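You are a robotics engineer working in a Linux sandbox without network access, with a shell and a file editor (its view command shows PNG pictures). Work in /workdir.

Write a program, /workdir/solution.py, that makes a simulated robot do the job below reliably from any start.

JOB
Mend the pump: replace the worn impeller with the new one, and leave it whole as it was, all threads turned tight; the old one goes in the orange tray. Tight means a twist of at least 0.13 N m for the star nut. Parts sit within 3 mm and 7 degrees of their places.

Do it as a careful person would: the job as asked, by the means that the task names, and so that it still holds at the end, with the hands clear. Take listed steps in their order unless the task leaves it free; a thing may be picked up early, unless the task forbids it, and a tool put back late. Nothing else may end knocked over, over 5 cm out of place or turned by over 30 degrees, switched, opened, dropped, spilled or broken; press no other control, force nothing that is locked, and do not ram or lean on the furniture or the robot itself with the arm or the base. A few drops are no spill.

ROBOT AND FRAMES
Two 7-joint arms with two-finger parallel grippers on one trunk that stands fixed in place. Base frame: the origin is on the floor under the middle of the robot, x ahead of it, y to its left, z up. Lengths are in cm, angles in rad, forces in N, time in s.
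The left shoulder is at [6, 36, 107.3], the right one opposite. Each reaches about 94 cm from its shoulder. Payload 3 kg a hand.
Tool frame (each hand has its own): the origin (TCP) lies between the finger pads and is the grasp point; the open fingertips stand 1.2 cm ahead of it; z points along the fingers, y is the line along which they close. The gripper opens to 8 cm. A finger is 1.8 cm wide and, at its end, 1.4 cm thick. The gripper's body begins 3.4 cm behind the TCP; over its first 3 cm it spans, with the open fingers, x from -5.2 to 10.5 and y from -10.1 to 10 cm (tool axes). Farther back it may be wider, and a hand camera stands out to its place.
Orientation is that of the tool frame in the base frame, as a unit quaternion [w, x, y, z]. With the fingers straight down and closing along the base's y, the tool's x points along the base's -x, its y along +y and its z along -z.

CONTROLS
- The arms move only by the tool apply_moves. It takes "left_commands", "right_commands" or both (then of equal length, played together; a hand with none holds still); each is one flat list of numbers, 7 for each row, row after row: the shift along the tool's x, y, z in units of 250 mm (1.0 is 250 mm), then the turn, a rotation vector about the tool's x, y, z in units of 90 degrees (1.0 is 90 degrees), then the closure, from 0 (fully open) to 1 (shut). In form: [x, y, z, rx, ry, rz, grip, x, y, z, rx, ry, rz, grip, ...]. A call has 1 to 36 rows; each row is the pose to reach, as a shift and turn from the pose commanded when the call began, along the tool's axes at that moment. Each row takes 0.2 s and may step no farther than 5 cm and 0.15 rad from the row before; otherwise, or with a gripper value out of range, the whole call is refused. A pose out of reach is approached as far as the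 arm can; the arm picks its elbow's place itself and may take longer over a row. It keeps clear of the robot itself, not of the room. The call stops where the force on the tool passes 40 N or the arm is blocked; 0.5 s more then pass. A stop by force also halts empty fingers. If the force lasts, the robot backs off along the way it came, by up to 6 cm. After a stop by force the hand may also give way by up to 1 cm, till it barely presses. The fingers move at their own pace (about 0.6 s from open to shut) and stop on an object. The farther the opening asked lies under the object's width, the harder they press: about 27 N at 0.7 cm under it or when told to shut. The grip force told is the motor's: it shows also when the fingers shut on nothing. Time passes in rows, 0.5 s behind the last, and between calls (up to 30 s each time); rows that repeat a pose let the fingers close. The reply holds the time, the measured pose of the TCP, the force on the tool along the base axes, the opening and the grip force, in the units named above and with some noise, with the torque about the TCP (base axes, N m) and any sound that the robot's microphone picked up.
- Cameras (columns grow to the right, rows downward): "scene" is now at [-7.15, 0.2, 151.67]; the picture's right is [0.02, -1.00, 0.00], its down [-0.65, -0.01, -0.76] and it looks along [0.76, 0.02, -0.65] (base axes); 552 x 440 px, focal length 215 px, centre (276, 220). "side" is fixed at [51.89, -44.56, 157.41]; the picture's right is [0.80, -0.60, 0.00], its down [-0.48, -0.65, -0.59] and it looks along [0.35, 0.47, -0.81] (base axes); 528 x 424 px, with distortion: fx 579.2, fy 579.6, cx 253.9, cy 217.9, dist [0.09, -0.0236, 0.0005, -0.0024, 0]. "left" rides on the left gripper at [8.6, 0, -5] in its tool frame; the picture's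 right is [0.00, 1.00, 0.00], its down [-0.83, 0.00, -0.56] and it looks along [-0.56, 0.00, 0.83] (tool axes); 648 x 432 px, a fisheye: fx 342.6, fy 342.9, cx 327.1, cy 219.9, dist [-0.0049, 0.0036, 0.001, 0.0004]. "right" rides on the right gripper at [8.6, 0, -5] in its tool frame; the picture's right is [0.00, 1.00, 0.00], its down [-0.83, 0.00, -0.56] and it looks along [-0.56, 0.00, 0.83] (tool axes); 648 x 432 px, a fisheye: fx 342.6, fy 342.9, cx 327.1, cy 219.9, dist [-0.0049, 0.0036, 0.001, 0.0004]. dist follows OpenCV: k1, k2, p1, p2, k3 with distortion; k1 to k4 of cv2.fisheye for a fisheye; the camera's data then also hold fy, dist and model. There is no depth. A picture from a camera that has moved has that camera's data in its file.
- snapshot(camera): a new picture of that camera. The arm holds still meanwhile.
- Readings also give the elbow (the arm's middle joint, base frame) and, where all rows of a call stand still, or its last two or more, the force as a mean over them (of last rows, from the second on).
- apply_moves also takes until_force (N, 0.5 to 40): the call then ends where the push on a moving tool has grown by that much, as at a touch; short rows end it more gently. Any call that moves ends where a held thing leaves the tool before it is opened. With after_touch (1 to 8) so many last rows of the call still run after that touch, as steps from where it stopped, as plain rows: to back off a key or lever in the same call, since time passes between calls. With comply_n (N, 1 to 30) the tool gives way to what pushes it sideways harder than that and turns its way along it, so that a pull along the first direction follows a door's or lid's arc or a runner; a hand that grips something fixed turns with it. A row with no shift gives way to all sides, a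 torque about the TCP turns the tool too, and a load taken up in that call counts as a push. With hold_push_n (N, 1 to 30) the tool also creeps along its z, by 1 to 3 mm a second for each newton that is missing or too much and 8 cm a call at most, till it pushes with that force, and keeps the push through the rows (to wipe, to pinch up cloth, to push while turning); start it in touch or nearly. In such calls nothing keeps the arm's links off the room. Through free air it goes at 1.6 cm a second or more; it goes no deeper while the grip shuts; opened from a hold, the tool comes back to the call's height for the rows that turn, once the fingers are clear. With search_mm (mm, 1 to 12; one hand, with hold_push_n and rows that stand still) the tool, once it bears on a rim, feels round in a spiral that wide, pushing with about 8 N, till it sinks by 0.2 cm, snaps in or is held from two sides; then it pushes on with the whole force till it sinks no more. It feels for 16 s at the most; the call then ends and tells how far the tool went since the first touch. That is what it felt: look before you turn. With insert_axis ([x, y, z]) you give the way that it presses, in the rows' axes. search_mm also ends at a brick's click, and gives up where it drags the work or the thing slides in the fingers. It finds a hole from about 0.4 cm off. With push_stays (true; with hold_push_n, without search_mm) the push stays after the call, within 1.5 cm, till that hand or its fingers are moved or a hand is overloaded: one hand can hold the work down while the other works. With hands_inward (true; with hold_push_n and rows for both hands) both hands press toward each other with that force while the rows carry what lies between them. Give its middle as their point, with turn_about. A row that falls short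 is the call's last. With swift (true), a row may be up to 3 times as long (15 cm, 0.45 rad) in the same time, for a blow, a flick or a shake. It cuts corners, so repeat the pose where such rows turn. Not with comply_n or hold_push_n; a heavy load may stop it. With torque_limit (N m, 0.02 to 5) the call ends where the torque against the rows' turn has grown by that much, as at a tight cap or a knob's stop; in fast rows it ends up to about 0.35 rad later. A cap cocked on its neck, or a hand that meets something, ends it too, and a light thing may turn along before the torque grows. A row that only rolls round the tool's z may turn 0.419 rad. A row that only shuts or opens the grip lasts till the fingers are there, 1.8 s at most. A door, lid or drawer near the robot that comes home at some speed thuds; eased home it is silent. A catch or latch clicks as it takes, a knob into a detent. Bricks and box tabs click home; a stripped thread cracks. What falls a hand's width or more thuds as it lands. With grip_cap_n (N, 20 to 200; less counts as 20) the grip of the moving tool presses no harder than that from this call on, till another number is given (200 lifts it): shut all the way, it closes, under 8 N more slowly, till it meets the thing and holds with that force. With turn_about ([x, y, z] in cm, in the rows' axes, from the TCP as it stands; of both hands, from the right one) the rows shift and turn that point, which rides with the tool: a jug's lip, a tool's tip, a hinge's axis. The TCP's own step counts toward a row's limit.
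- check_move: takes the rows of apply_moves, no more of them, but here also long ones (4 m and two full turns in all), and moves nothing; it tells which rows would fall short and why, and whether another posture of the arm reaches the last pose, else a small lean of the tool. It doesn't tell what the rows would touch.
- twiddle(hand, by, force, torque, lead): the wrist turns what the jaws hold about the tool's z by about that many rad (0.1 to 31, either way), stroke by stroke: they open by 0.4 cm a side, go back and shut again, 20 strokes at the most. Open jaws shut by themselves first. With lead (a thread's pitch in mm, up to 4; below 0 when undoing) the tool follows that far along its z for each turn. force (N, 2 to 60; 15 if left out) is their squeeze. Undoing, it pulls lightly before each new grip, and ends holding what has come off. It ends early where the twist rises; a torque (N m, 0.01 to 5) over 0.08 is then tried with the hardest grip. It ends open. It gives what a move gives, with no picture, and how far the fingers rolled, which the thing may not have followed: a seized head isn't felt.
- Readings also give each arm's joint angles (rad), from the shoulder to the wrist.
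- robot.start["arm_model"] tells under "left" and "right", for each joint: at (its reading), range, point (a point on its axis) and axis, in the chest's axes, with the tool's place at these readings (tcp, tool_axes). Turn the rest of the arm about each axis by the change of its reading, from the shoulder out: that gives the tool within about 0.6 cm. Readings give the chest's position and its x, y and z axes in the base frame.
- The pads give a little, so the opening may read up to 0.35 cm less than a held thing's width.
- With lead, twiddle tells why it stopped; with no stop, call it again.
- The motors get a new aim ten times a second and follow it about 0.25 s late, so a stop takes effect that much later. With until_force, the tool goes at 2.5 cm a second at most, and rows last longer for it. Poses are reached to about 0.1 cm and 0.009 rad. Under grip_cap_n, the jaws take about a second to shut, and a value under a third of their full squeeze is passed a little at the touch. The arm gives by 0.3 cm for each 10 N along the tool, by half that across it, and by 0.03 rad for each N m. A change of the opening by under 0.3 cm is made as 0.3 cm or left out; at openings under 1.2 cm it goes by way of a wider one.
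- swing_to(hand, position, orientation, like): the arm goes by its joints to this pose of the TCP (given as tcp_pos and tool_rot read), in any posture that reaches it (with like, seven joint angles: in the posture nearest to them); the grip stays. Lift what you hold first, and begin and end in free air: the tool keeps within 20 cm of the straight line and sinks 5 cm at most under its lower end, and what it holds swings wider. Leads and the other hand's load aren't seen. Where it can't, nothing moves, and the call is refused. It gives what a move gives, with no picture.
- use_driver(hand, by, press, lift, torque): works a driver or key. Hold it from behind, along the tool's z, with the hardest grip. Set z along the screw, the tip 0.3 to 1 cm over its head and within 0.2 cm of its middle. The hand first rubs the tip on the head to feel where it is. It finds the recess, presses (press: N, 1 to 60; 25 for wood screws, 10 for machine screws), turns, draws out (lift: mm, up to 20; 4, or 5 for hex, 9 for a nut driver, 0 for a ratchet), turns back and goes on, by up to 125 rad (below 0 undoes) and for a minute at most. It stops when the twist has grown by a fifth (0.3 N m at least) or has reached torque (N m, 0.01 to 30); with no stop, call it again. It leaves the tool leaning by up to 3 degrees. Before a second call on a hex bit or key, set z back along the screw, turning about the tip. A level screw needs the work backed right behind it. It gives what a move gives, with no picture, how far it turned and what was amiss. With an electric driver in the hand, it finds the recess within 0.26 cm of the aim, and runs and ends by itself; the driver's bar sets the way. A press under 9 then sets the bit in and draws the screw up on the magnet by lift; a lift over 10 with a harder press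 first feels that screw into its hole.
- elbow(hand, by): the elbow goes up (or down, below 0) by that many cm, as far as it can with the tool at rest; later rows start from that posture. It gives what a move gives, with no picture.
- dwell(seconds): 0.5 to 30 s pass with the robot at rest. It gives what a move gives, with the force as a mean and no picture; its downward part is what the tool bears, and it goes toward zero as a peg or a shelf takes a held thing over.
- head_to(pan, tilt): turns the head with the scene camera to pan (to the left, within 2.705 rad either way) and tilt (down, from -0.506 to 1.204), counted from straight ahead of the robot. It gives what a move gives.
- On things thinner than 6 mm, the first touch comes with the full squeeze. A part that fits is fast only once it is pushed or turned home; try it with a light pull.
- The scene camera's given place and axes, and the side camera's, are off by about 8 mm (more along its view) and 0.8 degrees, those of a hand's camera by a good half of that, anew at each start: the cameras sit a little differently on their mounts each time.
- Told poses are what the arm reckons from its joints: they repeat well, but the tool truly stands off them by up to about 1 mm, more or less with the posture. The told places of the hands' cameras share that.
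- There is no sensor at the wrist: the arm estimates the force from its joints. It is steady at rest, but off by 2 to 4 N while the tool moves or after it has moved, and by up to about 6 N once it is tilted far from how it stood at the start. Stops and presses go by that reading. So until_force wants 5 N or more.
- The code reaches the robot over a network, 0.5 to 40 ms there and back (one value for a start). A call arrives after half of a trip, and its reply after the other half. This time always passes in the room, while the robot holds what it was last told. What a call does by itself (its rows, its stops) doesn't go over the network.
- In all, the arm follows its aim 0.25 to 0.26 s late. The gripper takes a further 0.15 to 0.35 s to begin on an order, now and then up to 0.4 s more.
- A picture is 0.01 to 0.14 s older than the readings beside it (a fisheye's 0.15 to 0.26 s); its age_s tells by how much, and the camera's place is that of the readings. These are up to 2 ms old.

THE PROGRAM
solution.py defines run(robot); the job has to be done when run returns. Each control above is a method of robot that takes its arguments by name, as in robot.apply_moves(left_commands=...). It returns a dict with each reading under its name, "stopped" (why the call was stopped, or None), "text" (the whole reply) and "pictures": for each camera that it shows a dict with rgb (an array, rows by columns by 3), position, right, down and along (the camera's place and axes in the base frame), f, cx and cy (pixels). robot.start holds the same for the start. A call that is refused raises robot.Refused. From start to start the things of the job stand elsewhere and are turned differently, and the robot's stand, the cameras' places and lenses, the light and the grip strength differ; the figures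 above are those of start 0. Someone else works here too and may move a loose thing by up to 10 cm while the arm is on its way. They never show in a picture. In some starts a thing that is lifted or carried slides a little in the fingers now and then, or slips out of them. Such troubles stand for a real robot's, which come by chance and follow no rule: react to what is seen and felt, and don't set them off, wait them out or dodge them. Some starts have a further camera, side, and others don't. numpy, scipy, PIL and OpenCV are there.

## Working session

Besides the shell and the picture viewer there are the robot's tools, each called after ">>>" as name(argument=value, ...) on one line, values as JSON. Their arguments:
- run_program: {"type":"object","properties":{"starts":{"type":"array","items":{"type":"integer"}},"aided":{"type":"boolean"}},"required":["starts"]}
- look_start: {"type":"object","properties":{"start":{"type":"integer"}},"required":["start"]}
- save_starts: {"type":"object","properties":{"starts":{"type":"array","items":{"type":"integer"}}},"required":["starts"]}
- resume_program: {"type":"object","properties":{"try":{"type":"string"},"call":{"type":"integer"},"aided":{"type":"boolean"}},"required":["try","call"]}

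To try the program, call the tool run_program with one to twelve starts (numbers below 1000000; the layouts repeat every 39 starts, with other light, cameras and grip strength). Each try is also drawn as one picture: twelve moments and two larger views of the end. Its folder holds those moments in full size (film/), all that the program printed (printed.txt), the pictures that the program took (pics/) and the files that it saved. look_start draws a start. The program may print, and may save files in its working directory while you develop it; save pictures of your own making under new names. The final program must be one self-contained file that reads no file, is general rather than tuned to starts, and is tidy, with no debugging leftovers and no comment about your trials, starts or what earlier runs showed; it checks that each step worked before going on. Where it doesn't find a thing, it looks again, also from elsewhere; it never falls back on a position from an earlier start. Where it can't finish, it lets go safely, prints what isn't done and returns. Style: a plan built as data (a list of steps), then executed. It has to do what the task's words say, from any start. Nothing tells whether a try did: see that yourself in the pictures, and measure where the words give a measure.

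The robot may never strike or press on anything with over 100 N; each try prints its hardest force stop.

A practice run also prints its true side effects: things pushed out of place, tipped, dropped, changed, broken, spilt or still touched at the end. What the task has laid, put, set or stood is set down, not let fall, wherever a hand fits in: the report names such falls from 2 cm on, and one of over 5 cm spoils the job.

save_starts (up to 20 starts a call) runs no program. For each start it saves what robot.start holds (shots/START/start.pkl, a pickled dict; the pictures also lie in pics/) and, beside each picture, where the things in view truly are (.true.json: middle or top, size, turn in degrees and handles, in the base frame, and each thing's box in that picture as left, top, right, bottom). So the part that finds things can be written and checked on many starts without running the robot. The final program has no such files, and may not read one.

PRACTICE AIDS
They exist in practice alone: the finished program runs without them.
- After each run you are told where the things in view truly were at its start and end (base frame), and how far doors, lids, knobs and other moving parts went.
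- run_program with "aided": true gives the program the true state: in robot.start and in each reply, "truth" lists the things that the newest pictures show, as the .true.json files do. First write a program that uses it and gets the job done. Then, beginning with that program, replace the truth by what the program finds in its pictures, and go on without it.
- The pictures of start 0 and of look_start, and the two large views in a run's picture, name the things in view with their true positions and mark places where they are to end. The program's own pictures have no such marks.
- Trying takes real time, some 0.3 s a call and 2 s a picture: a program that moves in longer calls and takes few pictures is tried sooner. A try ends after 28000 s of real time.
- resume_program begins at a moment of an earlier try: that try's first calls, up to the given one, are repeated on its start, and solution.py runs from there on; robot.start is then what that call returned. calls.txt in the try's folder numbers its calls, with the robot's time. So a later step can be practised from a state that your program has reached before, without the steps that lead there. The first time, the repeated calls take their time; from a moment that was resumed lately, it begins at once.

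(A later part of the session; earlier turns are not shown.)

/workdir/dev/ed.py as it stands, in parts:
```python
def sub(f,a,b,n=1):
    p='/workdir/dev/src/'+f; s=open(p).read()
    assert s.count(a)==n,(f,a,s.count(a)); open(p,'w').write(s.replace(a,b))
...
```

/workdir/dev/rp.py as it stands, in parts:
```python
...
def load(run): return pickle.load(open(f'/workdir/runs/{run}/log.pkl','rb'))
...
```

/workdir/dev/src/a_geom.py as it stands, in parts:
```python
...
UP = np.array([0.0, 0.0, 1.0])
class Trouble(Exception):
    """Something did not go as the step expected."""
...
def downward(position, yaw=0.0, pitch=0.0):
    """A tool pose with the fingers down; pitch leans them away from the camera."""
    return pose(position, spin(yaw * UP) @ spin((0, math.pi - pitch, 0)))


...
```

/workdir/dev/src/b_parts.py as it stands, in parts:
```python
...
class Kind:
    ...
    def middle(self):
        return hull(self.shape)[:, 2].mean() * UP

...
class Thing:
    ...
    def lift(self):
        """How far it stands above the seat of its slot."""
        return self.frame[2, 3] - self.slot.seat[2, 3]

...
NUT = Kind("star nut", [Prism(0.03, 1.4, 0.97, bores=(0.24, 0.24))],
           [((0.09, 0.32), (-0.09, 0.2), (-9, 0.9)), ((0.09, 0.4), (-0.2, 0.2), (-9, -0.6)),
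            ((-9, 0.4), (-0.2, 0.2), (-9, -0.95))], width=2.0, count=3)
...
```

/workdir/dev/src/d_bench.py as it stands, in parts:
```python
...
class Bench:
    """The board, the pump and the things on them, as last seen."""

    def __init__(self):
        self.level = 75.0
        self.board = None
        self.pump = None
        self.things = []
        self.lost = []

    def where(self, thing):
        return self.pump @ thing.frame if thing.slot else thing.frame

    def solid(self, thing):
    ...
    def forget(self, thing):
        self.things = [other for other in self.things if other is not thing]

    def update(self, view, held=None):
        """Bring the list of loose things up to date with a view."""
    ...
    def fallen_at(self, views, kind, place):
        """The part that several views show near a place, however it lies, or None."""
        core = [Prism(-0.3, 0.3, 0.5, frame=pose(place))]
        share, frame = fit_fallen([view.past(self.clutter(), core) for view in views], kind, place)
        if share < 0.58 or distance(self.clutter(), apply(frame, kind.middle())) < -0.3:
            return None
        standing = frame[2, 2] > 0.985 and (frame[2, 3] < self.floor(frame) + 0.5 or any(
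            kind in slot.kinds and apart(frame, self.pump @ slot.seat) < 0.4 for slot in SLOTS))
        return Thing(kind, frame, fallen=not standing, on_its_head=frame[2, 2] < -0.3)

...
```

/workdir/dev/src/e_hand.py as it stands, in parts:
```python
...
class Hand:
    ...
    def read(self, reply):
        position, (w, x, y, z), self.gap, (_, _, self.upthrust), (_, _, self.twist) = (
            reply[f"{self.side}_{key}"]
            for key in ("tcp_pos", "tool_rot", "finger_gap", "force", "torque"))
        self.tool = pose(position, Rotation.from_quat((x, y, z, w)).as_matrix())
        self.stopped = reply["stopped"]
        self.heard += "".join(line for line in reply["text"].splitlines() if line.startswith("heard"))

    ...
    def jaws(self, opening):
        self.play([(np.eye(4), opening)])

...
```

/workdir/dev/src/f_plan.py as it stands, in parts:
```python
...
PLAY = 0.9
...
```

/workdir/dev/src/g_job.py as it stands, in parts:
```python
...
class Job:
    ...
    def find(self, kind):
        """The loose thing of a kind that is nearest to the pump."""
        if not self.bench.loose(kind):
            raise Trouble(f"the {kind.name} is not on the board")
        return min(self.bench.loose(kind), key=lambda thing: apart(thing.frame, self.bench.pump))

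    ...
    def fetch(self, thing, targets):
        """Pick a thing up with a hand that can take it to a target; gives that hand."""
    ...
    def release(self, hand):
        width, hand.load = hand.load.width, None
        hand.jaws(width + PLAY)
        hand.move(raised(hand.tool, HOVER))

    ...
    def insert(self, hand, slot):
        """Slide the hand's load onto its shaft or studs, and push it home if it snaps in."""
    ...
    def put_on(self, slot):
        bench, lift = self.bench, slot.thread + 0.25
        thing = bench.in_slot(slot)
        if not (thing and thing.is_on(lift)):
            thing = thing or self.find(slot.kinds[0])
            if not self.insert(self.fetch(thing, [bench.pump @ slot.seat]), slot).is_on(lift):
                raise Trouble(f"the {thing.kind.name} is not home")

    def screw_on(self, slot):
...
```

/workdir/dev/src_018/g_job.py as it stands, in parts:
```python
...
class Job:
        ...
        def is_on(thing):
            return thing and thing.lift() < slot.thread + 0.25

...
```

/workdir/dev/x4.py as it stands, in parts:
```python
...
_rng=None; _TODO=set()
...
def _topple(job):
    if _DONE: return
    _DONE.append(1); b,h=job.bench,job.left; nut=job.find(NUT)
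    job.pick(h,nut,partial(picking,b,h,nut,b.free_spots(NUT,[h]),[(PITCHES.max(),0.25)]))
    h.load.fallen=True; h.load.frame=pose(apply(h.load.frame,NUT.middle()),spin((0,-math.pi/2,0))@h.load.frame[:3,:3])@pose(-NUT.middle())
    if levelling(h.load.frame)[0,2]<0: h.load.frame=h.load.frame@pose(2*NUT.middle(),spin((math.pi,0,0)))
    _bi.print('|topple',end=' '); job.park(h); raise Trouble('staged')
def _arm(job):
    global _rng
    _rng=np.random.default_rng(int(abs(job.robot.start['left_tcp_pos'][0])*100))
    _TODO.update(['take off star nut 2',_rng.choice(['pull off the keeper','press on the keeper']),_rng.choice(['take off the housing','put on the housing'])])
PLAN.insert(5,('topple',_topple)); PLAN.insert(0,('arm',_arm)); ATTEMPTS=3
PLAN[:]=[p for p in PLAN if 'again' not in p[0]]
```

```bash
cd /workdir; python3 - <<'E'
exec(open('dev/ed.py').read())
sub('d_bench.py','''    """The board, the pump and the things on them, as last seen."""
''','''    """The board, the pump and the things on them, as last seen.

    A nut's two ends look alike, so top is the way that the last part let go was pointing.
    """
''')
sub('d_bench.py','''        self.lost = []
''','''        self.lost = []
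        self.top = UP
''')
sub('d_bench.py','''kind.middle())) < -0.3:
            return None
''','''kind.middle())) < -0.4:
            return None
        if kind is NUT and frame[:3, 2] @ self.top < 0:
            frame = frame @ downward(2 * kind.middle())
''')
sub('g_job.py','''        width, hand.load = hand.load.width, None
        hand.jaws(width + PLAY)
''','''        load, hand.load = hand.load, None
        self.bench.top = (hand.tool @ load.frame)[:3, 2]
        hand.jaws(load.width + PLAY)
''')
sub('g_job.py','''            thing = thing or self.find(slot.kinds[0])
            if not self.insert(self.fetch(thing, [bench.pump @ slot.seat]), slot).is_on(lift):
                raise Trouble(f"the {thing.kind.name} is not home")
''','''            hand = self.fetch(thing or self.find(slot.kinds[0]), [bench.pump @ slot.seat])
            thing = self.insert(hand, slot)
            if not thing.is_on(lift):
                raise Trouble(f"the {thing.kind.name} is not home")
            if slot.thread and thing.lift() < 0.15:
                bench.forget(thing)
                bench.top = -UP
                raise Trouble("the nut slides over the thread, so it is on its head")
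''')
s=open('/workdir/dev/x4.py').read()
s=s.replace("_TODO.update(['take off star nut 2',","_TODO.update([_rng.choice(['take off star nut 2','screw on star nut 2','put on the new impeller','put the worn impeller in the tray']),").replace("ATTEMPTS=3","ATTEMPTS=4")
s=s.replace("    if _DONE: return\n","    if _DONE or _rng.random()<0.5: return\n").replace("[0])*100))","[0])*100)+7)")
open('/workdir/dev/x4.py','w').write(s)
E
dev/build.sh dev dev/x4.py
```

```text
1841 solution.py
```

>>> run_program(starts=[1,3,25,39,41,42,44,46,49,50,51,56], aided=true)

```text
start 1: the program ran to its end; ended at 734 s after 249 calls; force stops 0; side effects: none; picture: runs/032_start1/film.png
truly, at the start (base frame, cm): new impeller middle [67.6, -1.9, 76.1], turned 120.0 degrees; pump housing middle [76.5, 16.0, 82.0], turned -90.0 degrees; impeller keeper middle [77.0, 16.0, 82.4], turned -90.0 degrees; star nut middle [81.2, 16.0, 83.1], turned -90.0 degrees; star nut middle [74.6, 19.4, 83.1], turned -90.0 degrees; star nut middle [74.6, 12.5, 83.1], turned -90.0 degrees; pump scrap top [83.2, 3.1, 75.5], turned -97.0 degrees; drain pump motor middle [77.1, 16.0, 79.2], turned -90.0 degrees
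truly, at the end (base frame, cm): new impeller middle [67.6, -1.9, 76.1], turned 120.0 degrees; pump housing middle [76.5, 18.7, 83.0], turned -109.0 degrees; impeller keeper middle [77.0, 16.0, 82.4], turned -89.0 degrees; star nut middle [64.6, 22.6, 75.8], turned 4.0 degrees; star nut middle [69.1, 27.2, 75.8], turned -2.0 degrees; star nut middle [75.0, 27.1, 75.8], turned 33.0 degrees; worn impeller middle [77.0, 16.0, 80.7], turned -106.0 degrees; pump scrap top [83.2, 3.1, 75.5], turned -97.0 degrees
|hous 14f/14@83 560(fingers met something above housing) 23f/23@83 643(fingers met something above housing) 24f/24@83 727(fingers met something above housing) Not done:; end t=734 real=1537 cpu=190 rss=242

start 3: the program ran to its end; ended at 1642 s after 662 calls; force stops 0; side effects: none; picture: runs/032_start3/film.png
truly, at the start (base frame, cm): new impeller middle [68.7, 10.6, 76.1], turned -138.0 degrees; pump housing middle [81.5, 11.0, 82.0], turned -90.0 degrees; impeller keeper middle [82.0, 11.0, 82.4], turned -90.0 degrees; star nut middle [86.2, 11.0, 83.1], turned -90.0 degrees; star nut middle [79.6, 14.4, 83.1], turned -90.0 degrees; star nut middle [79.6, 7.5, 83.1], turned -90.0 degrees; pump scrap top [85.8, -1.5, 75.5], turned -67.0 degrees
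truly, at the end (base frame, cm): new impeller middle [82.5, 22.5, 76.4], turned 35.0 degrees; pump housing middle [74.8, 35.4, 77.4], turned -89.0 degrees; impeller keeper middle [70.6, 23.4, 75.8], turned -13.0 degrees; star nut middle [75.3, 27.9, 75.8], turned 68.0 degrees; star nut middle [70.8, 18.8, 75.8], turned -12.0 degrees; star nut middle [75.3, 22.0, 75.8], turned -171.0 degrees; worn impeller middle [84.7, -2.1, 76.5], turned -62.0 degrees; pump scrap top [85.8, -1.6, 75.5], turned -67.0 degrees
|topple 91f/90@76 4/180@76 |keep 90f/90@76 90f/90@76 2/0@76 |new  130f/130@76 180f/180@76 1171(fingers missed new impeller) 1186(new impeller is not as it should be) 180f/180@76 179f/180@76 178f/180@76 130f/130@76 180f/180@76 Not done:; end t=1642 real=3251 cpu=292 rss=293

start 25: the program ran to its end; ended at 1521 s after 571 calls; force stops 0; side effects: none; picture: runs/032_start25/film.png
truly, at the start (base frame, cm): new impeller middle [69.8, -6.1, 76.1], turned 142.0 degrees; pump housing middle [81.5, 11.0, 82.0], turned -90.0 degrees; star nut middle [86.2, 11.0, 83.1], turned -90.0 degrees; star nut middle [79.6, 14.4, 83.1], turned -90.0 degrees; star nut middle [79.6, 7.5, 83.1], turned -90.0 degrees; pump scrap top [86.5, -8.5, 75.5], turned -90.0 degrees; drain pump motor middle [82.1, 11.0, 79.2], turned -90.0 degrees; pump job board middle [79.5, 11.0, 75.5], turned -90.0 degrees; orange tray middle [86.5, -8.5, 76.3], turned -90.0 degrees
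truly, at the end (base frame, cm): new impeller middle [69.7, -6.2, 76.1], turned 142.0 degrees; pump housing middle [75.8, 35.2, 77.4], turned -161.0 degrees; impeller keeper middle [74.9, 11.8, 75.8], turned -114.0 degrees; star nut middle [75.6, 27.5, 75.8], turned -28.0 degrees; star nut middle [69.7, 18.2, 75.8], turned 121.0 degrees; star nut middle [74.7, 21.4, 75.8], turned -180.0 degrees; worn impeller middle [82.0, 10.9, 80.7], turned -89.0 degrees; pump scrap top [86.4, -8.6, 75.5], turned -90.0 degrees
|topple 91f/90@76 3/180@76 |star 90f/90@76 572(fingers missed star nut) 91f/90@76 91f/90@76 6/180@76 |hous 146f/146@78 90f/90@80 0/0@77 |keep 179f/180@76 1373(fingers met something above keeper) 179f/180@76 1442(fingers met something above keeper) 179f/180@76 1512(fingers missed keeper) Not done:; end t=1521 real=3173 cpu=368 rss=308

start 39: the program ran to its end; ended at 1840 s after 737 calls; force stops 0; side effects: none; picture: runs/032_start39/film.png
truly, at the start (base frame, cm): new impeller middle [79.4, 12.8, 76.1], turned -102.0 degrees; pump housing middle [76.5, 1.0, 82.0], turned -90.0 degrees; impeller keeper middle [77.0, 1.0, 82.4], turned -90.0 degrees; star nut middle [81.2, 1.0, 83.1], turned -90.0 degrees; star nut middle [74.6, 4.4, 83.1], turned -90.0 degrees; star nut middle [74.6, -2.4, 83.1], turned -90.0 degrees; pump scrap top [81.5, -18.5, 75.5], turned -90.0 degrees; drain pump motor middle [77.1, 1.0, 79.2], turned -90.0 degrees; pump job board middle [74.5, 1.0, 75.5], turned -90.0 degrees
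truly, at the end (base frame, cm): new impeller middle [79.4, 12.8, 76.1], turned -102.0 degrees; pump housing middle [70.1, 19.5, 77.4], turned -90.0 degrees; impeller keeper middle [64.5, 0.1, 75.8], turned -101.0 degrees; star nut middle [64.5, 6.1, 75.8], turned -99.0 degrees; star nut middle [67.5, 10.6, 75.8], turned -42.0 degrees; star nut middle [72.1, 12.2, 75.8], turned 168.0 degrees; worn impeller middle [81.7, 27.4, 76.1], turned 177.0 degrees; pump scrap top [81.5, -18.5, 75.5], turned -90.0 degrees
|topple 90f/90@76 3/180@76 |worn 130f/130@76 849(worn impeller is not as it should be) 130f/130@76 130f/130@76 172f/172@76 180f/180@76 179f/180@76 1353(worn impeller is not as it should be) 179f/180@76 179f/180@76 180f/180@76 145f/145@76 180f/180@76 1832(worn impeller is not as it should be) Not done:; end t=1840 real=3391 cpu=346 rss=306

start 41: the program ran to its end; ended at 1632 s after 608 calls; force stops 0; side effects: none; picture: runs/032_start41/film.png
truly, at the start (base frame, cm): new impeller middle [67.3, -1.2, 76.1], turned -179.0 degrees; pump housing middle [76.5, 11.0, 82.0], turned -90.0 degrees; star nut middle [81.2, 11.0, 83.1], turned -90.0 degrees; star nut middle [74.6, 14.4, 83.1], turned -90.0 degrees; star nut middle [74.6, 7.5, 83.1], turned -90.0 degrees; pump scrap top [81.7, -4.3, 75.5], turned -55.0 degrees; drain pump motor middle [77.1, 11.0, 79.2], turned -90.0 degrees; pump job board middle [74.5, 11.0, 75.5], turned -90.0 degrees; orange tray middle [81.7, -4.3, 76.3], turned -55.0 degrees
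truly, at the end (base frame, cm): new impeller middle [77.0, 11.0, 80.7], turned -159.0 degrees; pump housing middle [74.8, 21.4, 77.4], turned -113.0 degrees; impeller keeper middle [77.0, 11.0, 82.4], turned -111.0 degrees; star nut middle [76.2, 25.9, 75.8], turned -40.0 degrees; star nut middle [66.7, 19.8, 75.8], turned -25.0 degrees; star nut middle [73.5, 21.2, 75.8], turned 28.0 degrees; worn impeller middle [81.4, -4.0, 76.5], turned -137.0 degrees; pump scrap top [81.7, -4.3, 75.5], turned -55.0 degrees
2/0@76 |keep 180f/180@76 91f/90@76 1/0@76 |hous 150f/150@78 None/180@77 1126(housing is not as it should be) 0f/180@77 1214(fingers missed housing) 180f/180@77 150f/150@78 90f/90@80 0/0@77 Not done:; end t=1632 real=3216 cpu=483 rss=291

start 42: the program ran to its end; ended at 2594 s after 1069 calls; force stops 0; side effects: none; picture: runs/032_start42/film.png
truly, at the start (base frame, cm): new impeller middle [68.7, 10.6, 76.1], turned -138.0 degrees; pump housing middle [81.5, 11.0, 82.0], turned -90.0 degrees; star nut middle [86.2, 11.0, 83.1], turned -90.0 degrees; star nut middle [79.6, 14.4, 83.1], turned -90.0 degrees; star nut middle [79.6, 7.6, 83.1], turned -90.0 degrees; pump scrap top [85.8, -1.5, 75.5], turned -67.0 degrees; orange tray middle [85.8, -1.5, 76.3], turned -67.0 degrees; drain pump motor middle [82.1, 11.0, 79.2], turned -90.0 degrees; pump job board middle [79.5, 11.0, 75.5], turned -90.0 degrees
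truly, at the end (base frame, cm): new impeller middle [81.9, 11.1, 80.7], turned -116.0 degrees; pump housing middle [81.5, 11.1, 82.0], turned -90.0 degrees; impeller keeper middle [82.0, 11.1, 82.4], turned -67.0 degrees; star nut middle [86.2, 11.1, 83.1], turned -25.0 degrees; star nut middle [79.6, 14.5, 83.1], turned -91.0 degrees; star nut middle [79.5, 7.6, 83.1], turned -121.0 degrees; worn impeller middle [83.6, 0.2, 76.5], turned -109.0 degrees; pump scrap top [85.8, -1.4, 75.5], turned -67.0 degrees
|topple 92f/90@76 4/180@76 |keep 2f/0@81 1/0@76 |hous 146f/146@78 151f/150@78 90f/90@80 0/0@77 1417(nut slides over thread, so it is on its h) 180f/180@83 177f/180@76 89f/90@76 2/0@76 |star 3/180@76 1988(nut slides over thread, so it is on its h) 179f/180@83 88f/90@76 1/0@76 end t=2594 real=5772 cpu=480 rss=321

start 44: the program ran to its end; ended at 1160 s after 447 calls; force stops 0; side effects: none; picture: runs/032_start44/film.png
truly, at the start (base frame, cm): new impeller middle [68.6, 12.3, 76.1], turned -88.0 degrees; pump housing middle [81.5, 21.0, 82.0], turned -90.0 degrees; star nut middle [86.2, 21.0, 83.1], turned -90.0 degrees; star nut middle [79.6, 24.4, 83.1], turned -90.0 degrees; star nut middle [79.6, 17.6, 83.1], turned -90.0 degrees; pump scrap top [87.3, 6.3, 75.5], turned -127.0 degrees
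truly, at the end (base frame, cm): new impeller middle [82.0, 21.0, 80.7], turned -69.0 degrees; pump housing middle [75.9, -1.7, 77.4], turned -90.0 degrees; impeller keeper middle [77.4, 25.8, 75.8], turned -134.0 degrees; star nut middle [68.8, 2.8, 75.8], turned -42.0 degrees; star nut middle [68.9, 14.8, 75.8], turned 88.0 degrees; star nut middle [68.9, 8.8, 75.8], turned 77.0 degrees; worn impeller middle [86.1, 6.9, 76.5], turned -112.0 degrees; pump scrap top [87.3, 6.3, 75.5], turned -127.0 degrees
|star 3/180@76 |hous 65f/65@81 614(fingers met something above housing) 66f/66@81 0/0@77 |keep 91f/90@76 992(hand has no way to get there) 1109(neither hand can take keeper there) 1128(fingers met something above keeper) 1150(fingers met something above keeper) Not done:; end t=1160 real=2498 cpu=296 rss=263

start 46: the program ran to its end; ended at 1952 s after 809 calls; force stops 0; side effects: none; picture: runs/032_start46/film.png
truly, at the start (base frame, cm): new impeller middle [71.2, 2.3, 76.1], turned 99.0 degrees; pump housing middle [76.5, 11.0, 82.0], turned -90.0 degrees; star nut middle [81.2, 11.0, 83.1], turned -90.0 degrees; star nut middle [74.6, 14.4, 83.1], turned -90.0 degrees; star nut middle [74.6, 7.6, 83.1], turned -90.0 degrees; pump scrap top [81.5, -8.5, 75.5], turned -90.0 degrees; drain pump motor middle [77.1, 11.0, 79.2], turned -90.0 degrees; pump job board middle [74.5, 11.0, 75.5], turned -90.0 degrees
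truly, at the end (base frame, cm): new impeller middle [76.9, 11.0, 80.7], turned 169.0 degrees; pump housing middle [76.5, 11.1, 82.0], turned -91.0 degrees; impeller keeper middle [77.0, 11.0, 82.4], turned -41.0 degrees; star nut middle [81.2, 11.0, 83.1], turned -24.0 degrees; star nut middle [74.6, 14.5, 83.1], turned -65.0 degrees; star nut middle [74.5, 7.6, 83.1], turned -98.0 degrees; worn impeller middle [80.1, -6.2, 76.5], turned 150.0 degrees; pump scrap top [81.5, -8.5, 75.5], turned -90.0 degrees
|topple 92f/90@76 3/180@76 |hous 1f/1@83 0/0@77 |keep 86f/90@76 1/0@76 |worn 41f/41@82 0/0@76 1250(keeper is not as it should be) 1345(nut slides over thread, so it is on its h) 177f/180@83 2/0@76 end t=1952 real=4358 cpu=360 rss=312

start 49: the program ran to its end; ended at 2235 s after 918 calls; force stops 0; side effects: none; picture: runs/032_start49/film.png
truly, at the start (base frame, cm): new impeller middle [63.1, 4.9, 76.1], turned 41.0 degrees; pump housing middle [76.5, 11.0, 82.0], turned -90.0 degrees; impeller keeper middle [77.0, 11.0, 82.4], turned -90.0 degrees; star nut middle [81.2, 11.0, 83.1], turned -90.0 degrees; star nut middle [74.6, 14.4, 83.1], turned -90.0 degrees; star nut middle [74.6, 7.5, 83.1], turned -90.0 degrees; pump scrap top [83.1, -3.4, 75.5], turned 141.0 degrees; orange tray middle [83.1, -3.4, 76.3], turned 141.0 degrees; drain pump motor middle [77.1, 11.0, 79.2], turned -90.0 degrees; pump job board middle [74.5, 11.0, 75.5], turned -90.0 degrees
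truly, at the end (base frame, cm): new impeller middle [77.1, 10.9, 80.7], turned 74.0 degrees; pump housing middle [76.7, 10.9, 82.0], turned -91.0 degrees; impeller keeper middle [77.1, 10.9, 82.4], turned -114.0 degrees; star nut middle [81.3, 10.9, 83.1], turned -67.0 degrees; star nut middle [74.7, 14.4, 83.1], turned -49.0 degrees; star nut middle [74.6, 7.5, 83.1], turned 40.0 degrees; worn impeller middle [81.3, -1.9, 76.5], turned -112.0 degrees; pump scrap top [83.2, -3.5, 75.5], turned 141.0 degrees
|topple 92f/90@76 2/180@76 |hous 66f/66@80 743(fingers met something above housing) 66f/66@80 0/0@77 |keep 92f/90@76 1014(fingers missed keeper) 94f/90@76 180f/180@76 94f/90@76 2/0@76 1522(nut slides over thread, so it is on its h) 177f/180@83 88f/90@76 2/0@76 end t=2235 real=4870 cpu=449 rss=317

start 50: the program ran to its end; ended at 915 s after 329 calls; force stops 0; side effects: none; picture: runs/032_start50/film.png
truly, at the start (base frame, cm): new impeller middle [73.4, 17.1, 76.1], turned 110.0 degrees; pump housing middle [76.5, 6.0, 82.0], turned -90.0 degrees; star nut middle [81.2, 6.0, 83.1], turned -90.0 degrees; star nut middle [74.6, 9.4, 83.1], turned -90.0 degrees; star nut middle [74.6, 2.5, 83.1], turned -90.0 degrees; pump scrap top [81.5, -13.5, 75.5], turned -90.0 degrees; orange tray middle [81.5, -13.5, 76.3], turned -90.0 degrees; drain pump motor middle [77.1, 6.0, 79.2], turned -90.0 degrees; pump job board middle [74.5, 6.0, 75.5], turned -90.0 degrees
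truly, at the end (base frame, cm): new impeller middle [73.4, 17.1, 76.1], turned 110.0 degrees; pump housing middle [74.4, 10.9, 80.5], turned -137.0 degrees; impeller keeper middle [77.0, 6.0, 82.4], turned -90.0 degrees; star nut middle [74.0, 23.9, 75.8], turned -14.0 degrees; star nut middle [66.6, 19.4, 75.8], turned -29.0 degrees; star nut middle [66.6, 14.6, 75.8], turned -66.0 degrees; worn impeller middle [77.0, 5.9, 80.7], turned -90.0 degrees; pump scrap top [81.5, -13.5, 75.5], turned -90.0 degrees
|topple 89f/90@76 4/180@76 |hous 65f/65@81 739(fingers met something above housing) 65f/65@81 822(fingers met something above housing) 65f/65@81 906(fingers met something above housing) Not done:; end t=915 real=1872 cpu=226 rss=259

start 51: the program ran to its end; ended at 1923 s after 751 calls; force stops 0; side effects: none; picture: runs/032_start51/film.png
truly, at the start (base frame, cm): new impeller middle [71.5, -1.2, 76.1], turned 100.0 degrees; pump housing middle [81.5, 11.0, 82.0], turned -90.0 degrees; star nut middle [86.2, 11.0, 83.1], turned -90.0 degrees; star nut middle [79.6, 14.4, 83.1], turned -90.0 degrees; star nut middle [79.6, 7.5, 83.1], turned -90.0 degrees; pump scrap top [87.1, -4.4, 75.5], turned 10.0 degrees
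truly, at the end (base frame, cm): new impeller middle [82.0, 10.9, 80.7], turned 125.0 degrees; pump housing middle [81.5, 10.9, 82.0], turned -91.0 degrees; impeller keeper middle [82.0, 10.9, 82.4], turned 144.0 degrees; star nut middle [79.6, 14.3, 83.1], turned 90.0 degrees; star nut middle [86.2, 10.8, 83.1], turned 111.0 degrees; star nut middle [79.5, 7.5, 83.1], turned -71.0 degrees; worn impeller middle [84.3, -3.5, 76.5], turned -179.0 degrees; pump scrap top [87.1, -4.5, 75.5], turned 10.0 degrees
|topple 91f/90@76 4/180@76 |star 2/0@76 |hous 67f/67@80 0/0@77 |keep 86f/90@76 2/0@76 1251(nut slides over thread, so it is on its h) 177f/180@83 91f/90@76 1/0@76 end t=1923 real=4193 cpu=352 rss=299

start 56: the program ran to its end; ended at 1926 s after 725 calls; force stops 0; side effects: none; picture: runs/032_start56/film.png
truly, at the start (base frame, cm): new impeller middle [69.7, -8.3, 76.1], turned -131.0 degrees; pump housing middle [81.5, 11.0, 82.0], turned -90.0 degrees; impeller keeper middle [82.0, 11.0, 82.4], turned -90.0 degrees; star nut middle [86.2, 11.0, 83.1], turned -90.0 degrees; star nut middle [79.6, 14.4, 83.1], turned -90.0 degrees; star nut middle [79.6, 7.5, 83.1], turned -90.0 degrees; pump scrap top [87.7, 0.6, 75.5], turned -3.0 degrees; drain pump motor middle [82.1, 11.0, 79.2], turned -90.0 degrees; orange tray middle [87.7, 0.6, 76.3], turned -3.0 degrees; pump job board middle [79.5, 11.0, 75.5], turned -90.0 degrees
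truly, at the end (base frame, cm): new impeller middle [82.1, 10.9, 80.7], turned -100.0 degrees; pump housing middle [81.6, 10.9, 82.0], turned -91.0 degrees; impeller keeper middle [82.1, 10.9, 82.4], turned 144.0 degrees; star nut middle [79.7, 14.4, 83.1], turned -17.0 degrees; star nut middle [86.3, 10.9, 83.1], turned -40.0 degrees; star nut middle [79.6, 7.5, 83.1], turned 83.0 degrees; worn impeller middle [85.4, -0.5, 76.5], turned -55.0 degrees; pump scrap top [87.8, 0.6, 75.5], turned -3.0 degrees
|star 3/180@76 |hous 66f/66@81 623(fingers met something above housing) 65f/65@81 713(fingers met something above housing) 66f/66@81 0/0@77 |keep 89f/90@76 2/0@76 1231(nut slides over thread, so it is on its h) 179f/180@83 90f/90@76 1/0@76 end t=1926 real=4299 cpu=420 rss=295
```

```bash
cd /workdir; ls dev | head -100; wc -l dev/src/*.py; cat dev/build.sh
```

```text
build.sh
cal.pkl
dims.py
drops.pkl
e1.py
e10.py
e11.py
e2.py
e3.py
e4.py
e4b.py
e5.py
e6.py
e7.py
e9.py
ed.py
f.sh
handview.py
hook.py
hunts.pkl
layouts.pkl
lib.py
mont.py
o.png
recs.py
rp.py
solution_028_clean.py
src
src_017
src_018
src_020
src_027
src_028
src_old
summ.py
t1.py
t10.py
t11.py
t12.py
t13.py
t14.py
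t15.py
t16.py
t17.py
t18.py
t19.py
t2.py
t20.py
t21.py
t22.py
t23.py
t24.py
t25.py
t26.py
t27.py
t28.py
t29.py
t3.py
t30.py
t31.py
t31b.py
t32.py
t33.py
t34.py
t35.py
t36.py
t37.py
t38.py
t39.py
t4.py
t40.py
t41.py
t42.py
t43.py
t44.py
t45.py
t46.py
t5.py
t6.py
t7.py
t8.py
t9.py
tints.pkl
tq.py
tq2.py
tr.py
v.png
v2.png
vt.py
x1.py
x2.py
x3.py
x4.py
x5.py
  200 dev/src/a_geom.py
  140 dev/src/b_parts.py
  359 dev/src/c_view.py
  241 dev/src/d_bench.py
  127 dev/src/e_hand.py
  128 dev/src/f_plan.py
  541 dev/src/g_job.py
 1736 total
#!/bin/bash
cd /workdir; cat dev/src/*.py > solution.py; [ "$1" = clean ] || cat dev/hook.py >> solution.py; [ -n "$2" ] && cat $2 >> solution.py; python3 -m py_compile solution.py && wc -l solution.py
```

```bash
cd /workdir; cp -r dev/src dev/src_032; cat dev/src/a_geom.py dev/src/b_parts.py
```

```text
"""Mend the drain pump: swap the worn impeller for the new one.

The hand cameras find the parts by colour and then by fitting their known shapes
to the edges in the picture. PLAN, at the end, lists the steps of the job.

Lengths are in cm, angles in rad, forces in N. A pose is a 4 x 4 matrix. A part's
own frame has its origin in the middle of its foot and z up along its axis; the
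pump's frame lies on the flange, with x toward the stud opposite the outlet.
"""
import copy
import itertools
import math
from contextlib import suppress
from dataclasses import dataclass, replace
from functools import lru_cache, partial
from math import radians

import cv2
import numpy as np
from scipy.ndimage import map_coordinates
from scipy.optimize import least_squares
from scipy.spatial import KDTree
from scipy.spatial.transform import Rotation

UP = np.array([0.0, 0.0, 1.0])


class Trouble(Exception):
    """Something did not go as the step expected."""


# ---------------------------------------------------------------- geometry

def spin(vector):
    return Rotation.from_rotvec(np.array(vector, float)).as_matrix()


def rotvec(matrix):
    return Rotation.from_matrix(matrix).as_rotvec()


def pose(position=(0, 0, 0), rotation=None):
    result = np.eye(4)
    result[:3, 3] = position
    if rotation is not None:
        result[:3, :3] = rotation
    return result


def upright(position, yaw=0.0):
    return pose(position, spin(yaw * UP))


def downward(position, yaw=0.0, pitch=0.0):
    """A tool pose with the fingers down; pitch leans them away from the camera."""
    return pose(position, spin(yaw * UP) @ spin((0, math.pi - pitch, 0)))


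def apply(frame, points):
    return np.asarray(points, float) @ frame[:3, :3].T + frame[:3, 3]


def invert(frame):
    return pose(-frame[:3, :3].T @ frame[:3, 3], frame[:3, :3].T)


def shifted(frame, offset):
    return pose(frame[:3, 3] + offset, frame[:3, :3])


def raised(frame, height):
    return shifted(frame, height * UP)


def turned(frame, yaw):
    """The frame turned about the upright line through its origin."""
    return pose(frame[:3, 3], spin(yaw * UP) @ frame[:3, :3])


def nudged(frame, change):
    """The frame moved by a small shift and turn along its own axes."""
    return frame @ pose(change[:3], spin(change[3:]))


def heading(frame):
    return math.atan2(-frame[0, 1], frame[1, 1])


def wrap(angle):
    return (angle + math.pi) % math.tau - math.pi


def apart(first, second):
    """Level distance between two poses."""
    return float(np.linalg.norm(first[:2, 3] - second[:2, 3]))


class Prism:
    """A solid whose section is a rounded rectangle: a box, a cylinder or a tray.

    rims says which ends show their outer edge, bores gives the radius of a hole in
    each end, and one that is not drawn has no edges to look for. A shape is a list
    of prisms.
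    """

    def __init__(self, z0, z1, radius=0.0, half=(0.0, 0.0), at=(0.0, 0.0), frame=np.eye(4),
                 rims=(True, True), bores=(0.0, 0.0), drawn=True):
        self.frame = frame @ pose((*at, 0))
        self.back = invert(self.frame)
        self.ends, self.radius, self.half = (z0, z1), radius, np.array(half, float)
        self.rims, self.bores, self.drawn = rims, bores, drawn
        count = max(int(16 * self.half.max() + 13 * radius), 16)
        rings = [self.ring(z, count)[0] for z in np.linspace(z0, z1, int(2 * (z1 - z0)) + 2)]
        self.hull = np.vstack([rings[0], rings[-1]])
        shrink = [] if bores[1] else np.linspace(0, 1, count // 6, endpoint=False)
        self.skin = np.vstack(rings + [rings[-1] * (part, part, 1) for part in shrink])

    def ring(self, z, count, radius=None):
        """Points round the section at height z and their tangents, in its own frame."""
        radius = self.radius if radius is None else radius
        if not self.half.any():
            angle = (np.arange(count) + 0.5) * math.tau / count
            out = np.column_stack([np.cos(angle), np.sin(angle)])
            flat = radius * out
        else:
            along = np.linspace(-1, 1, max(count // 4, 2))
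            side = np.column_stack([np.ones_like(along), along])
            quarter = np.array([[0, 1], [-1, 0]])
            turns = [np.linalg.matrix_power(quarter, k) for k in range(4)]
            out = np.vstack([np.tile(turn[0], (len(along), 1)) for turn in turns])
            flat = np.vstack([side @ turn for turn in turns]) * self.half + radius * out
        level = np.zeros(len(flat))
        return (np.column_stack([flat, level + z]),
                np.column_stack([-out[:, 1], out[:, 0], level]))

    def outside(self, points):
        """Signed distances of points beyond its sides and beyond its ends."""
        x, y, z = np.moveaxis(apply(self.back, points), -1, 0)
        x, y = np.abs(x) - self.half[0], np.abs(y) - self.half[1]
        side = np.hypot(np.maximum(x, 0), np.maximum(y, 0)) + np.minimum(np.maximum(x, y), 0)
        return side - self.radius, np.maximum(self.ends[0] - z, z - self.ends[1])

    def distance(self, points):
        """Signed distance of points from its surface."""
        side, end = self.outside(points)
        return (np.hypot(np.maximum(side, 0), np.maximum(end, 0))
                + np.minimum(np.maximum(side, end), 0))

    def edges(self, eye, spacing):
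        """Points and tangents of the lines that it may show to an eye."""
        eye = apply(self.back, eye)
        lines = []
        for z, rim, bore in zip(self.ends, self.rims, self.bores):
            for radius in [self.radius] * rim + [bore] * bool(bore):
                girth = math.tau * radius + 4 * self.half.sum()
                lines.append(self.ring(z, max(int(girth / spacing), 12), radius))
        span = np.linalg.norm(eye[:2])
        if not self.half.any() and span > 1.2 * self.radius:
            heights = np.arange(self.ends[0] + spacing, self.ends[1] - spacing / 2, spacing)
            for side in (-1, 1):
                angle = math.atan2(eye[1], eye[0]) + side * math.acos(self.radius / span)
                foot = self.radius * np.array([math.cos(angle), math.sin(angle), 0])
                lines.append((foot + np.outer(heights, UP), np.tile(UP, (len(heights), 1))))
        points, tangents = map(np.vstack, zip(*lines))
        return apply(self.frame, points), tangents @ self.frame[:3, :3].T


def box(x, y, z):
    return Prism(*z, half=((x[1] - x[0]) / 2, (y[1] - y[0]) / 2), at=(sum(x) / 2, sum(y) / 2),
                 drawn=False)


def placed(shape, frame):
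    moved = [copy.copy(prism) for prism in shape]
    for prism in moved:
        prism.frame = frame @ prism.frame
        prism.back = invert(prism.frame)
    return moved


def hull(shape):
    return np.vstack([apply(prism.frame, prism.hull) for prism in shape])


def skin(shape):
    return np.vstack([apply(prism.frame, prism.skin) for prism in shape])


def distance(shape, points):
    return np.min([prism.distance(points) for prism in shape], axis=0)


def hidden(shape, points, eye):
    """Which of the points the shape hides from the eye."""
    toward = eye - points
    toward /= np.linalg.norm(toward, axis=1, keepdims=True)
    steps = np.geomspace(0.08, 14, 26)[:, None, None]
    return (distance(shape, points + steps * toward) < -0.025).any(axis=0)


# --------------------------------------------------- the things of the job

@dataclass(eq=False)
class Kind:
    """A kind of thing.

    colour lists bounds of its tints (see View.balance), width is taken where the
    fingers hold it, ledge is the height that the fingertips must stay above, and
    period is the turn after which it looks the same again (0 for a round thing).
    tips are the angles at which it may be set down on its rim.
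    """
    name: str
    shape: list
    colour: list
    width: float = 0.0
    ledge: float = 0.0
    period: float = 0.0
    count: int = 1
    tips: tuple = (0.0,)

    def middle(self):
        return hull(self.shape)[:, 2].mean() * UP

    def yaws(self):
        return np.arange(0, self.period + 0.01, radians(12))


@dataclass(eq=False)
class Slot:
    """A part's place on the pump.

    pin is how far the shaft or studs stand above the seat. The last of the way may
    be a thread of some length, or a push that snaps the part home.
    """
    kinds: tuple
    seat: np.ndarray
    pin: float
    thread: float = 0.0
    snaps: bool = False


@dataclass(eq=False)
class Thing:
    """Its frame is in the pump's if it has a slot, and in the tool's while it is held.

    One that has fallen is yet to be stood on the board; if it lies on its head, it is
    held by its foot.
    """
    kind: Kind
    frame: np.ndarray
    slot: Slot = None
    fallen: bool = False
    on_its_head: bool = False

    @property
    def width(self):
        return 2 * self.kind.shape[0].radius if self.on_its_head else self.kind.width

    def lift(self):
        """How far it stands above the seat of its slot."""
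        return self.frame[2, 3] - self.slot.seat[2, 3]

    def is_on(self, lift=0.25):
        """Whether it sits in its slot within 3 mm and 7 degrees, and no higher than that."""
        seat = self.slot.seat
        return (self.lift() < lift and apart(self.frame, seat) < 0.3
                and abs(wrap(heading(self.frame) - heading(seat))) < radians(7))


FLANGE = 4.6
THREAD_PITCH = 0.08
STUDS = [(4.2 * math.cos(radians(a)), 4.2 * math.sin(radians(a))) for a in (-125, 125, 0)]
OUTLET = pose((0, 0, 1.4), spin((0, -math.pi / 2, 0)))
TOP_RIM, NO_RIMS = (False, True), (False, False)

MOTOR = [
    Prism(-0.6, 0, 3.4), Prism(0, 0.25, 2.9, rims=TOP_RIM, bores=(0, 2.7)),
    Prism(0, 2.55, 0.29, rims=TOP_RIM),
    *[Prism(-0.6, 0, 0.75, at=at) for at in STUDS],
    *[Prism(0, 3.55, 0.24, at=at, rims=TOP_RIM) for at in STUDS],
    box((-6.1, 3.7), (-3.8, 3.8), (-FLANGE, -2.6)), box((-5.2, 2.5), (-2.6, 2.6), (-2.6, -2.1)),
    box((-2.6, 2.5), (-2.6, 2.6), (-2.1, -0.6))]
HOUSING_SHAPE = [
    Prism(0, 2.7, 3.3), Prism(2.7, 4.7, 1.48, rims=TOP_RIM, bores=(0, 1.17)),
    Prism(3.0, 5.8, 0.9, frame=OUTLET, rims=NO_RIMS, bores=(0, 0.7)),
    *[Prism(0, 2.7, 0.65, at=at, bores=(0.3, 0.3)) for at in STUDS]]
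IMPELLER_SHAPE = [Prism(0, 0.25, 2.2, bores=(0.3, 0)),
                  Prism(0.25, 2.02, 0.85, rims=TOP_RIM, bores=(0, 0.3))]

ANY = (-9, 9)
TRAY = Kind("orange tray", [Prism(0, 2.5, 0.8, half=(4.7, 3.7), bores=(0, 0.5))],
            [((0.68, 1.25), (-9, -0.3), ANY)], period=math.pi)
HOUSING = Kind("housing", HOUSING_SHAPE, [((0.15, 0.36), (-0.28, -0.08), ANY)],
               width=2.95, ledge=2.7, period=math.tau)
NEW = Kind("new impeller", IMPELLER_SHAPE,
           [((0.2, 0.7), (-9, -0.55), ANY), ((0.28, 0.5), (-9, -0.27), (0.3, 9))],
           width=1.6, ledge=1.1)
WORN = Kind("worn impeller", IMPELLER_SHAPE, [((0.33, 0.7), (-0.55, -0.1), (-9, 0.3))],
            width=1.6, ledge=1.1, tips=np.radians((0, 11, -11, 22, -22)))
KEEPER = Kind("keeper", [Prism(0.05, 1.35, 0.7, bores=(0.3, 0))],
              [((0.6, 9), (-0.22, 9), ANY), ((1.05, 9), (-0.45, 9), ANY)],
              width=1.3, ledge=0.1)
NUT = Kind("star nut", [Prism(0.03, 1.4, 0.97, bores=(0.24, 0.24))],
           [((0.09, 0.32), (-0.09, 0.2), (-9, 0.9)), ((0.09, 0.4), (-0.2, 0.2), (-9, -0.6)),
            ((-9, 0.4), (-0.2, 0.2), (-9, -0.95))], width=2.0, count=3)
KINDS = (TRAY, HOUSING, NEW, WORN, KEEPER, NUT)

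IMPELLER_SLOT = Slot((NEW, WORN), pose(), pin=2.55)
KEEPER_SLOT = Slot((KEEPER,), pose((0, 0, 2.0)), pin=0.55, snaps=True)
HOUSING_SLOT = Slot((HOUSING,), pose(), pin=3.55)
NUT_SLOTS = [Slot((NUT,), pose((*at, 2.7)), pin=0.85, thread=0.5) for at in STUDS]
SLOTS = [IMPELLER_SLOT, KEEPER_SLOT, HOUSING_SLOT, *NUT_SLOTS]


STEEP = radians(-45)


@lru_cache(maxsize=64)
def hand_shape(gap, tip=1.2):
    """The gripper in its tool frame: four finger boxes, the body, the camera, the wrist."""
    half = gap / 2
    spans = [((half, half + 1.4), 0.9, (-1.1, tip)), ((half + 0.5, half + 2.4), 1.1, (-3.4, -1.1))]
    fingers = [box((-x, x), sorted(side * v for v in y), z) for y, x, z in spans for side in (-1, 1)]
    return fingers + [box((-2.2, 2.2), (-10.2, 10.2), (-7, -3.4)),
                      box((-3.2, 3.2), (-10.4, 10.4), (-13, -7)),
                      box((-5.4, -2.2), (-1.8, 1.8), (-10, -3.9)),
                      box((7.2, 11.2), (-1.5, 1.5), (-10, -4.2)),
                      Prism(-28, -13, 6.0)]


def grasp(ledge, frame, yaw, pitch):
    """The tool pose that holds a standing part with the fingertips just above a ledge.

    At the steep pitch the fingers stop short of its middle, so as not to stand out behind it.
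    """
    fingertips = 1.2 * math.cos(pitch) + 0.9 * abs(math.sin(pitch))
    offset = (0.4 if pitch == STEEP else 0, 0, ledge + 0.25 + fingertips)
    return downward(frame[:3, 3] + spin(yaw * UP) @ offset, yaw, pitch)
```

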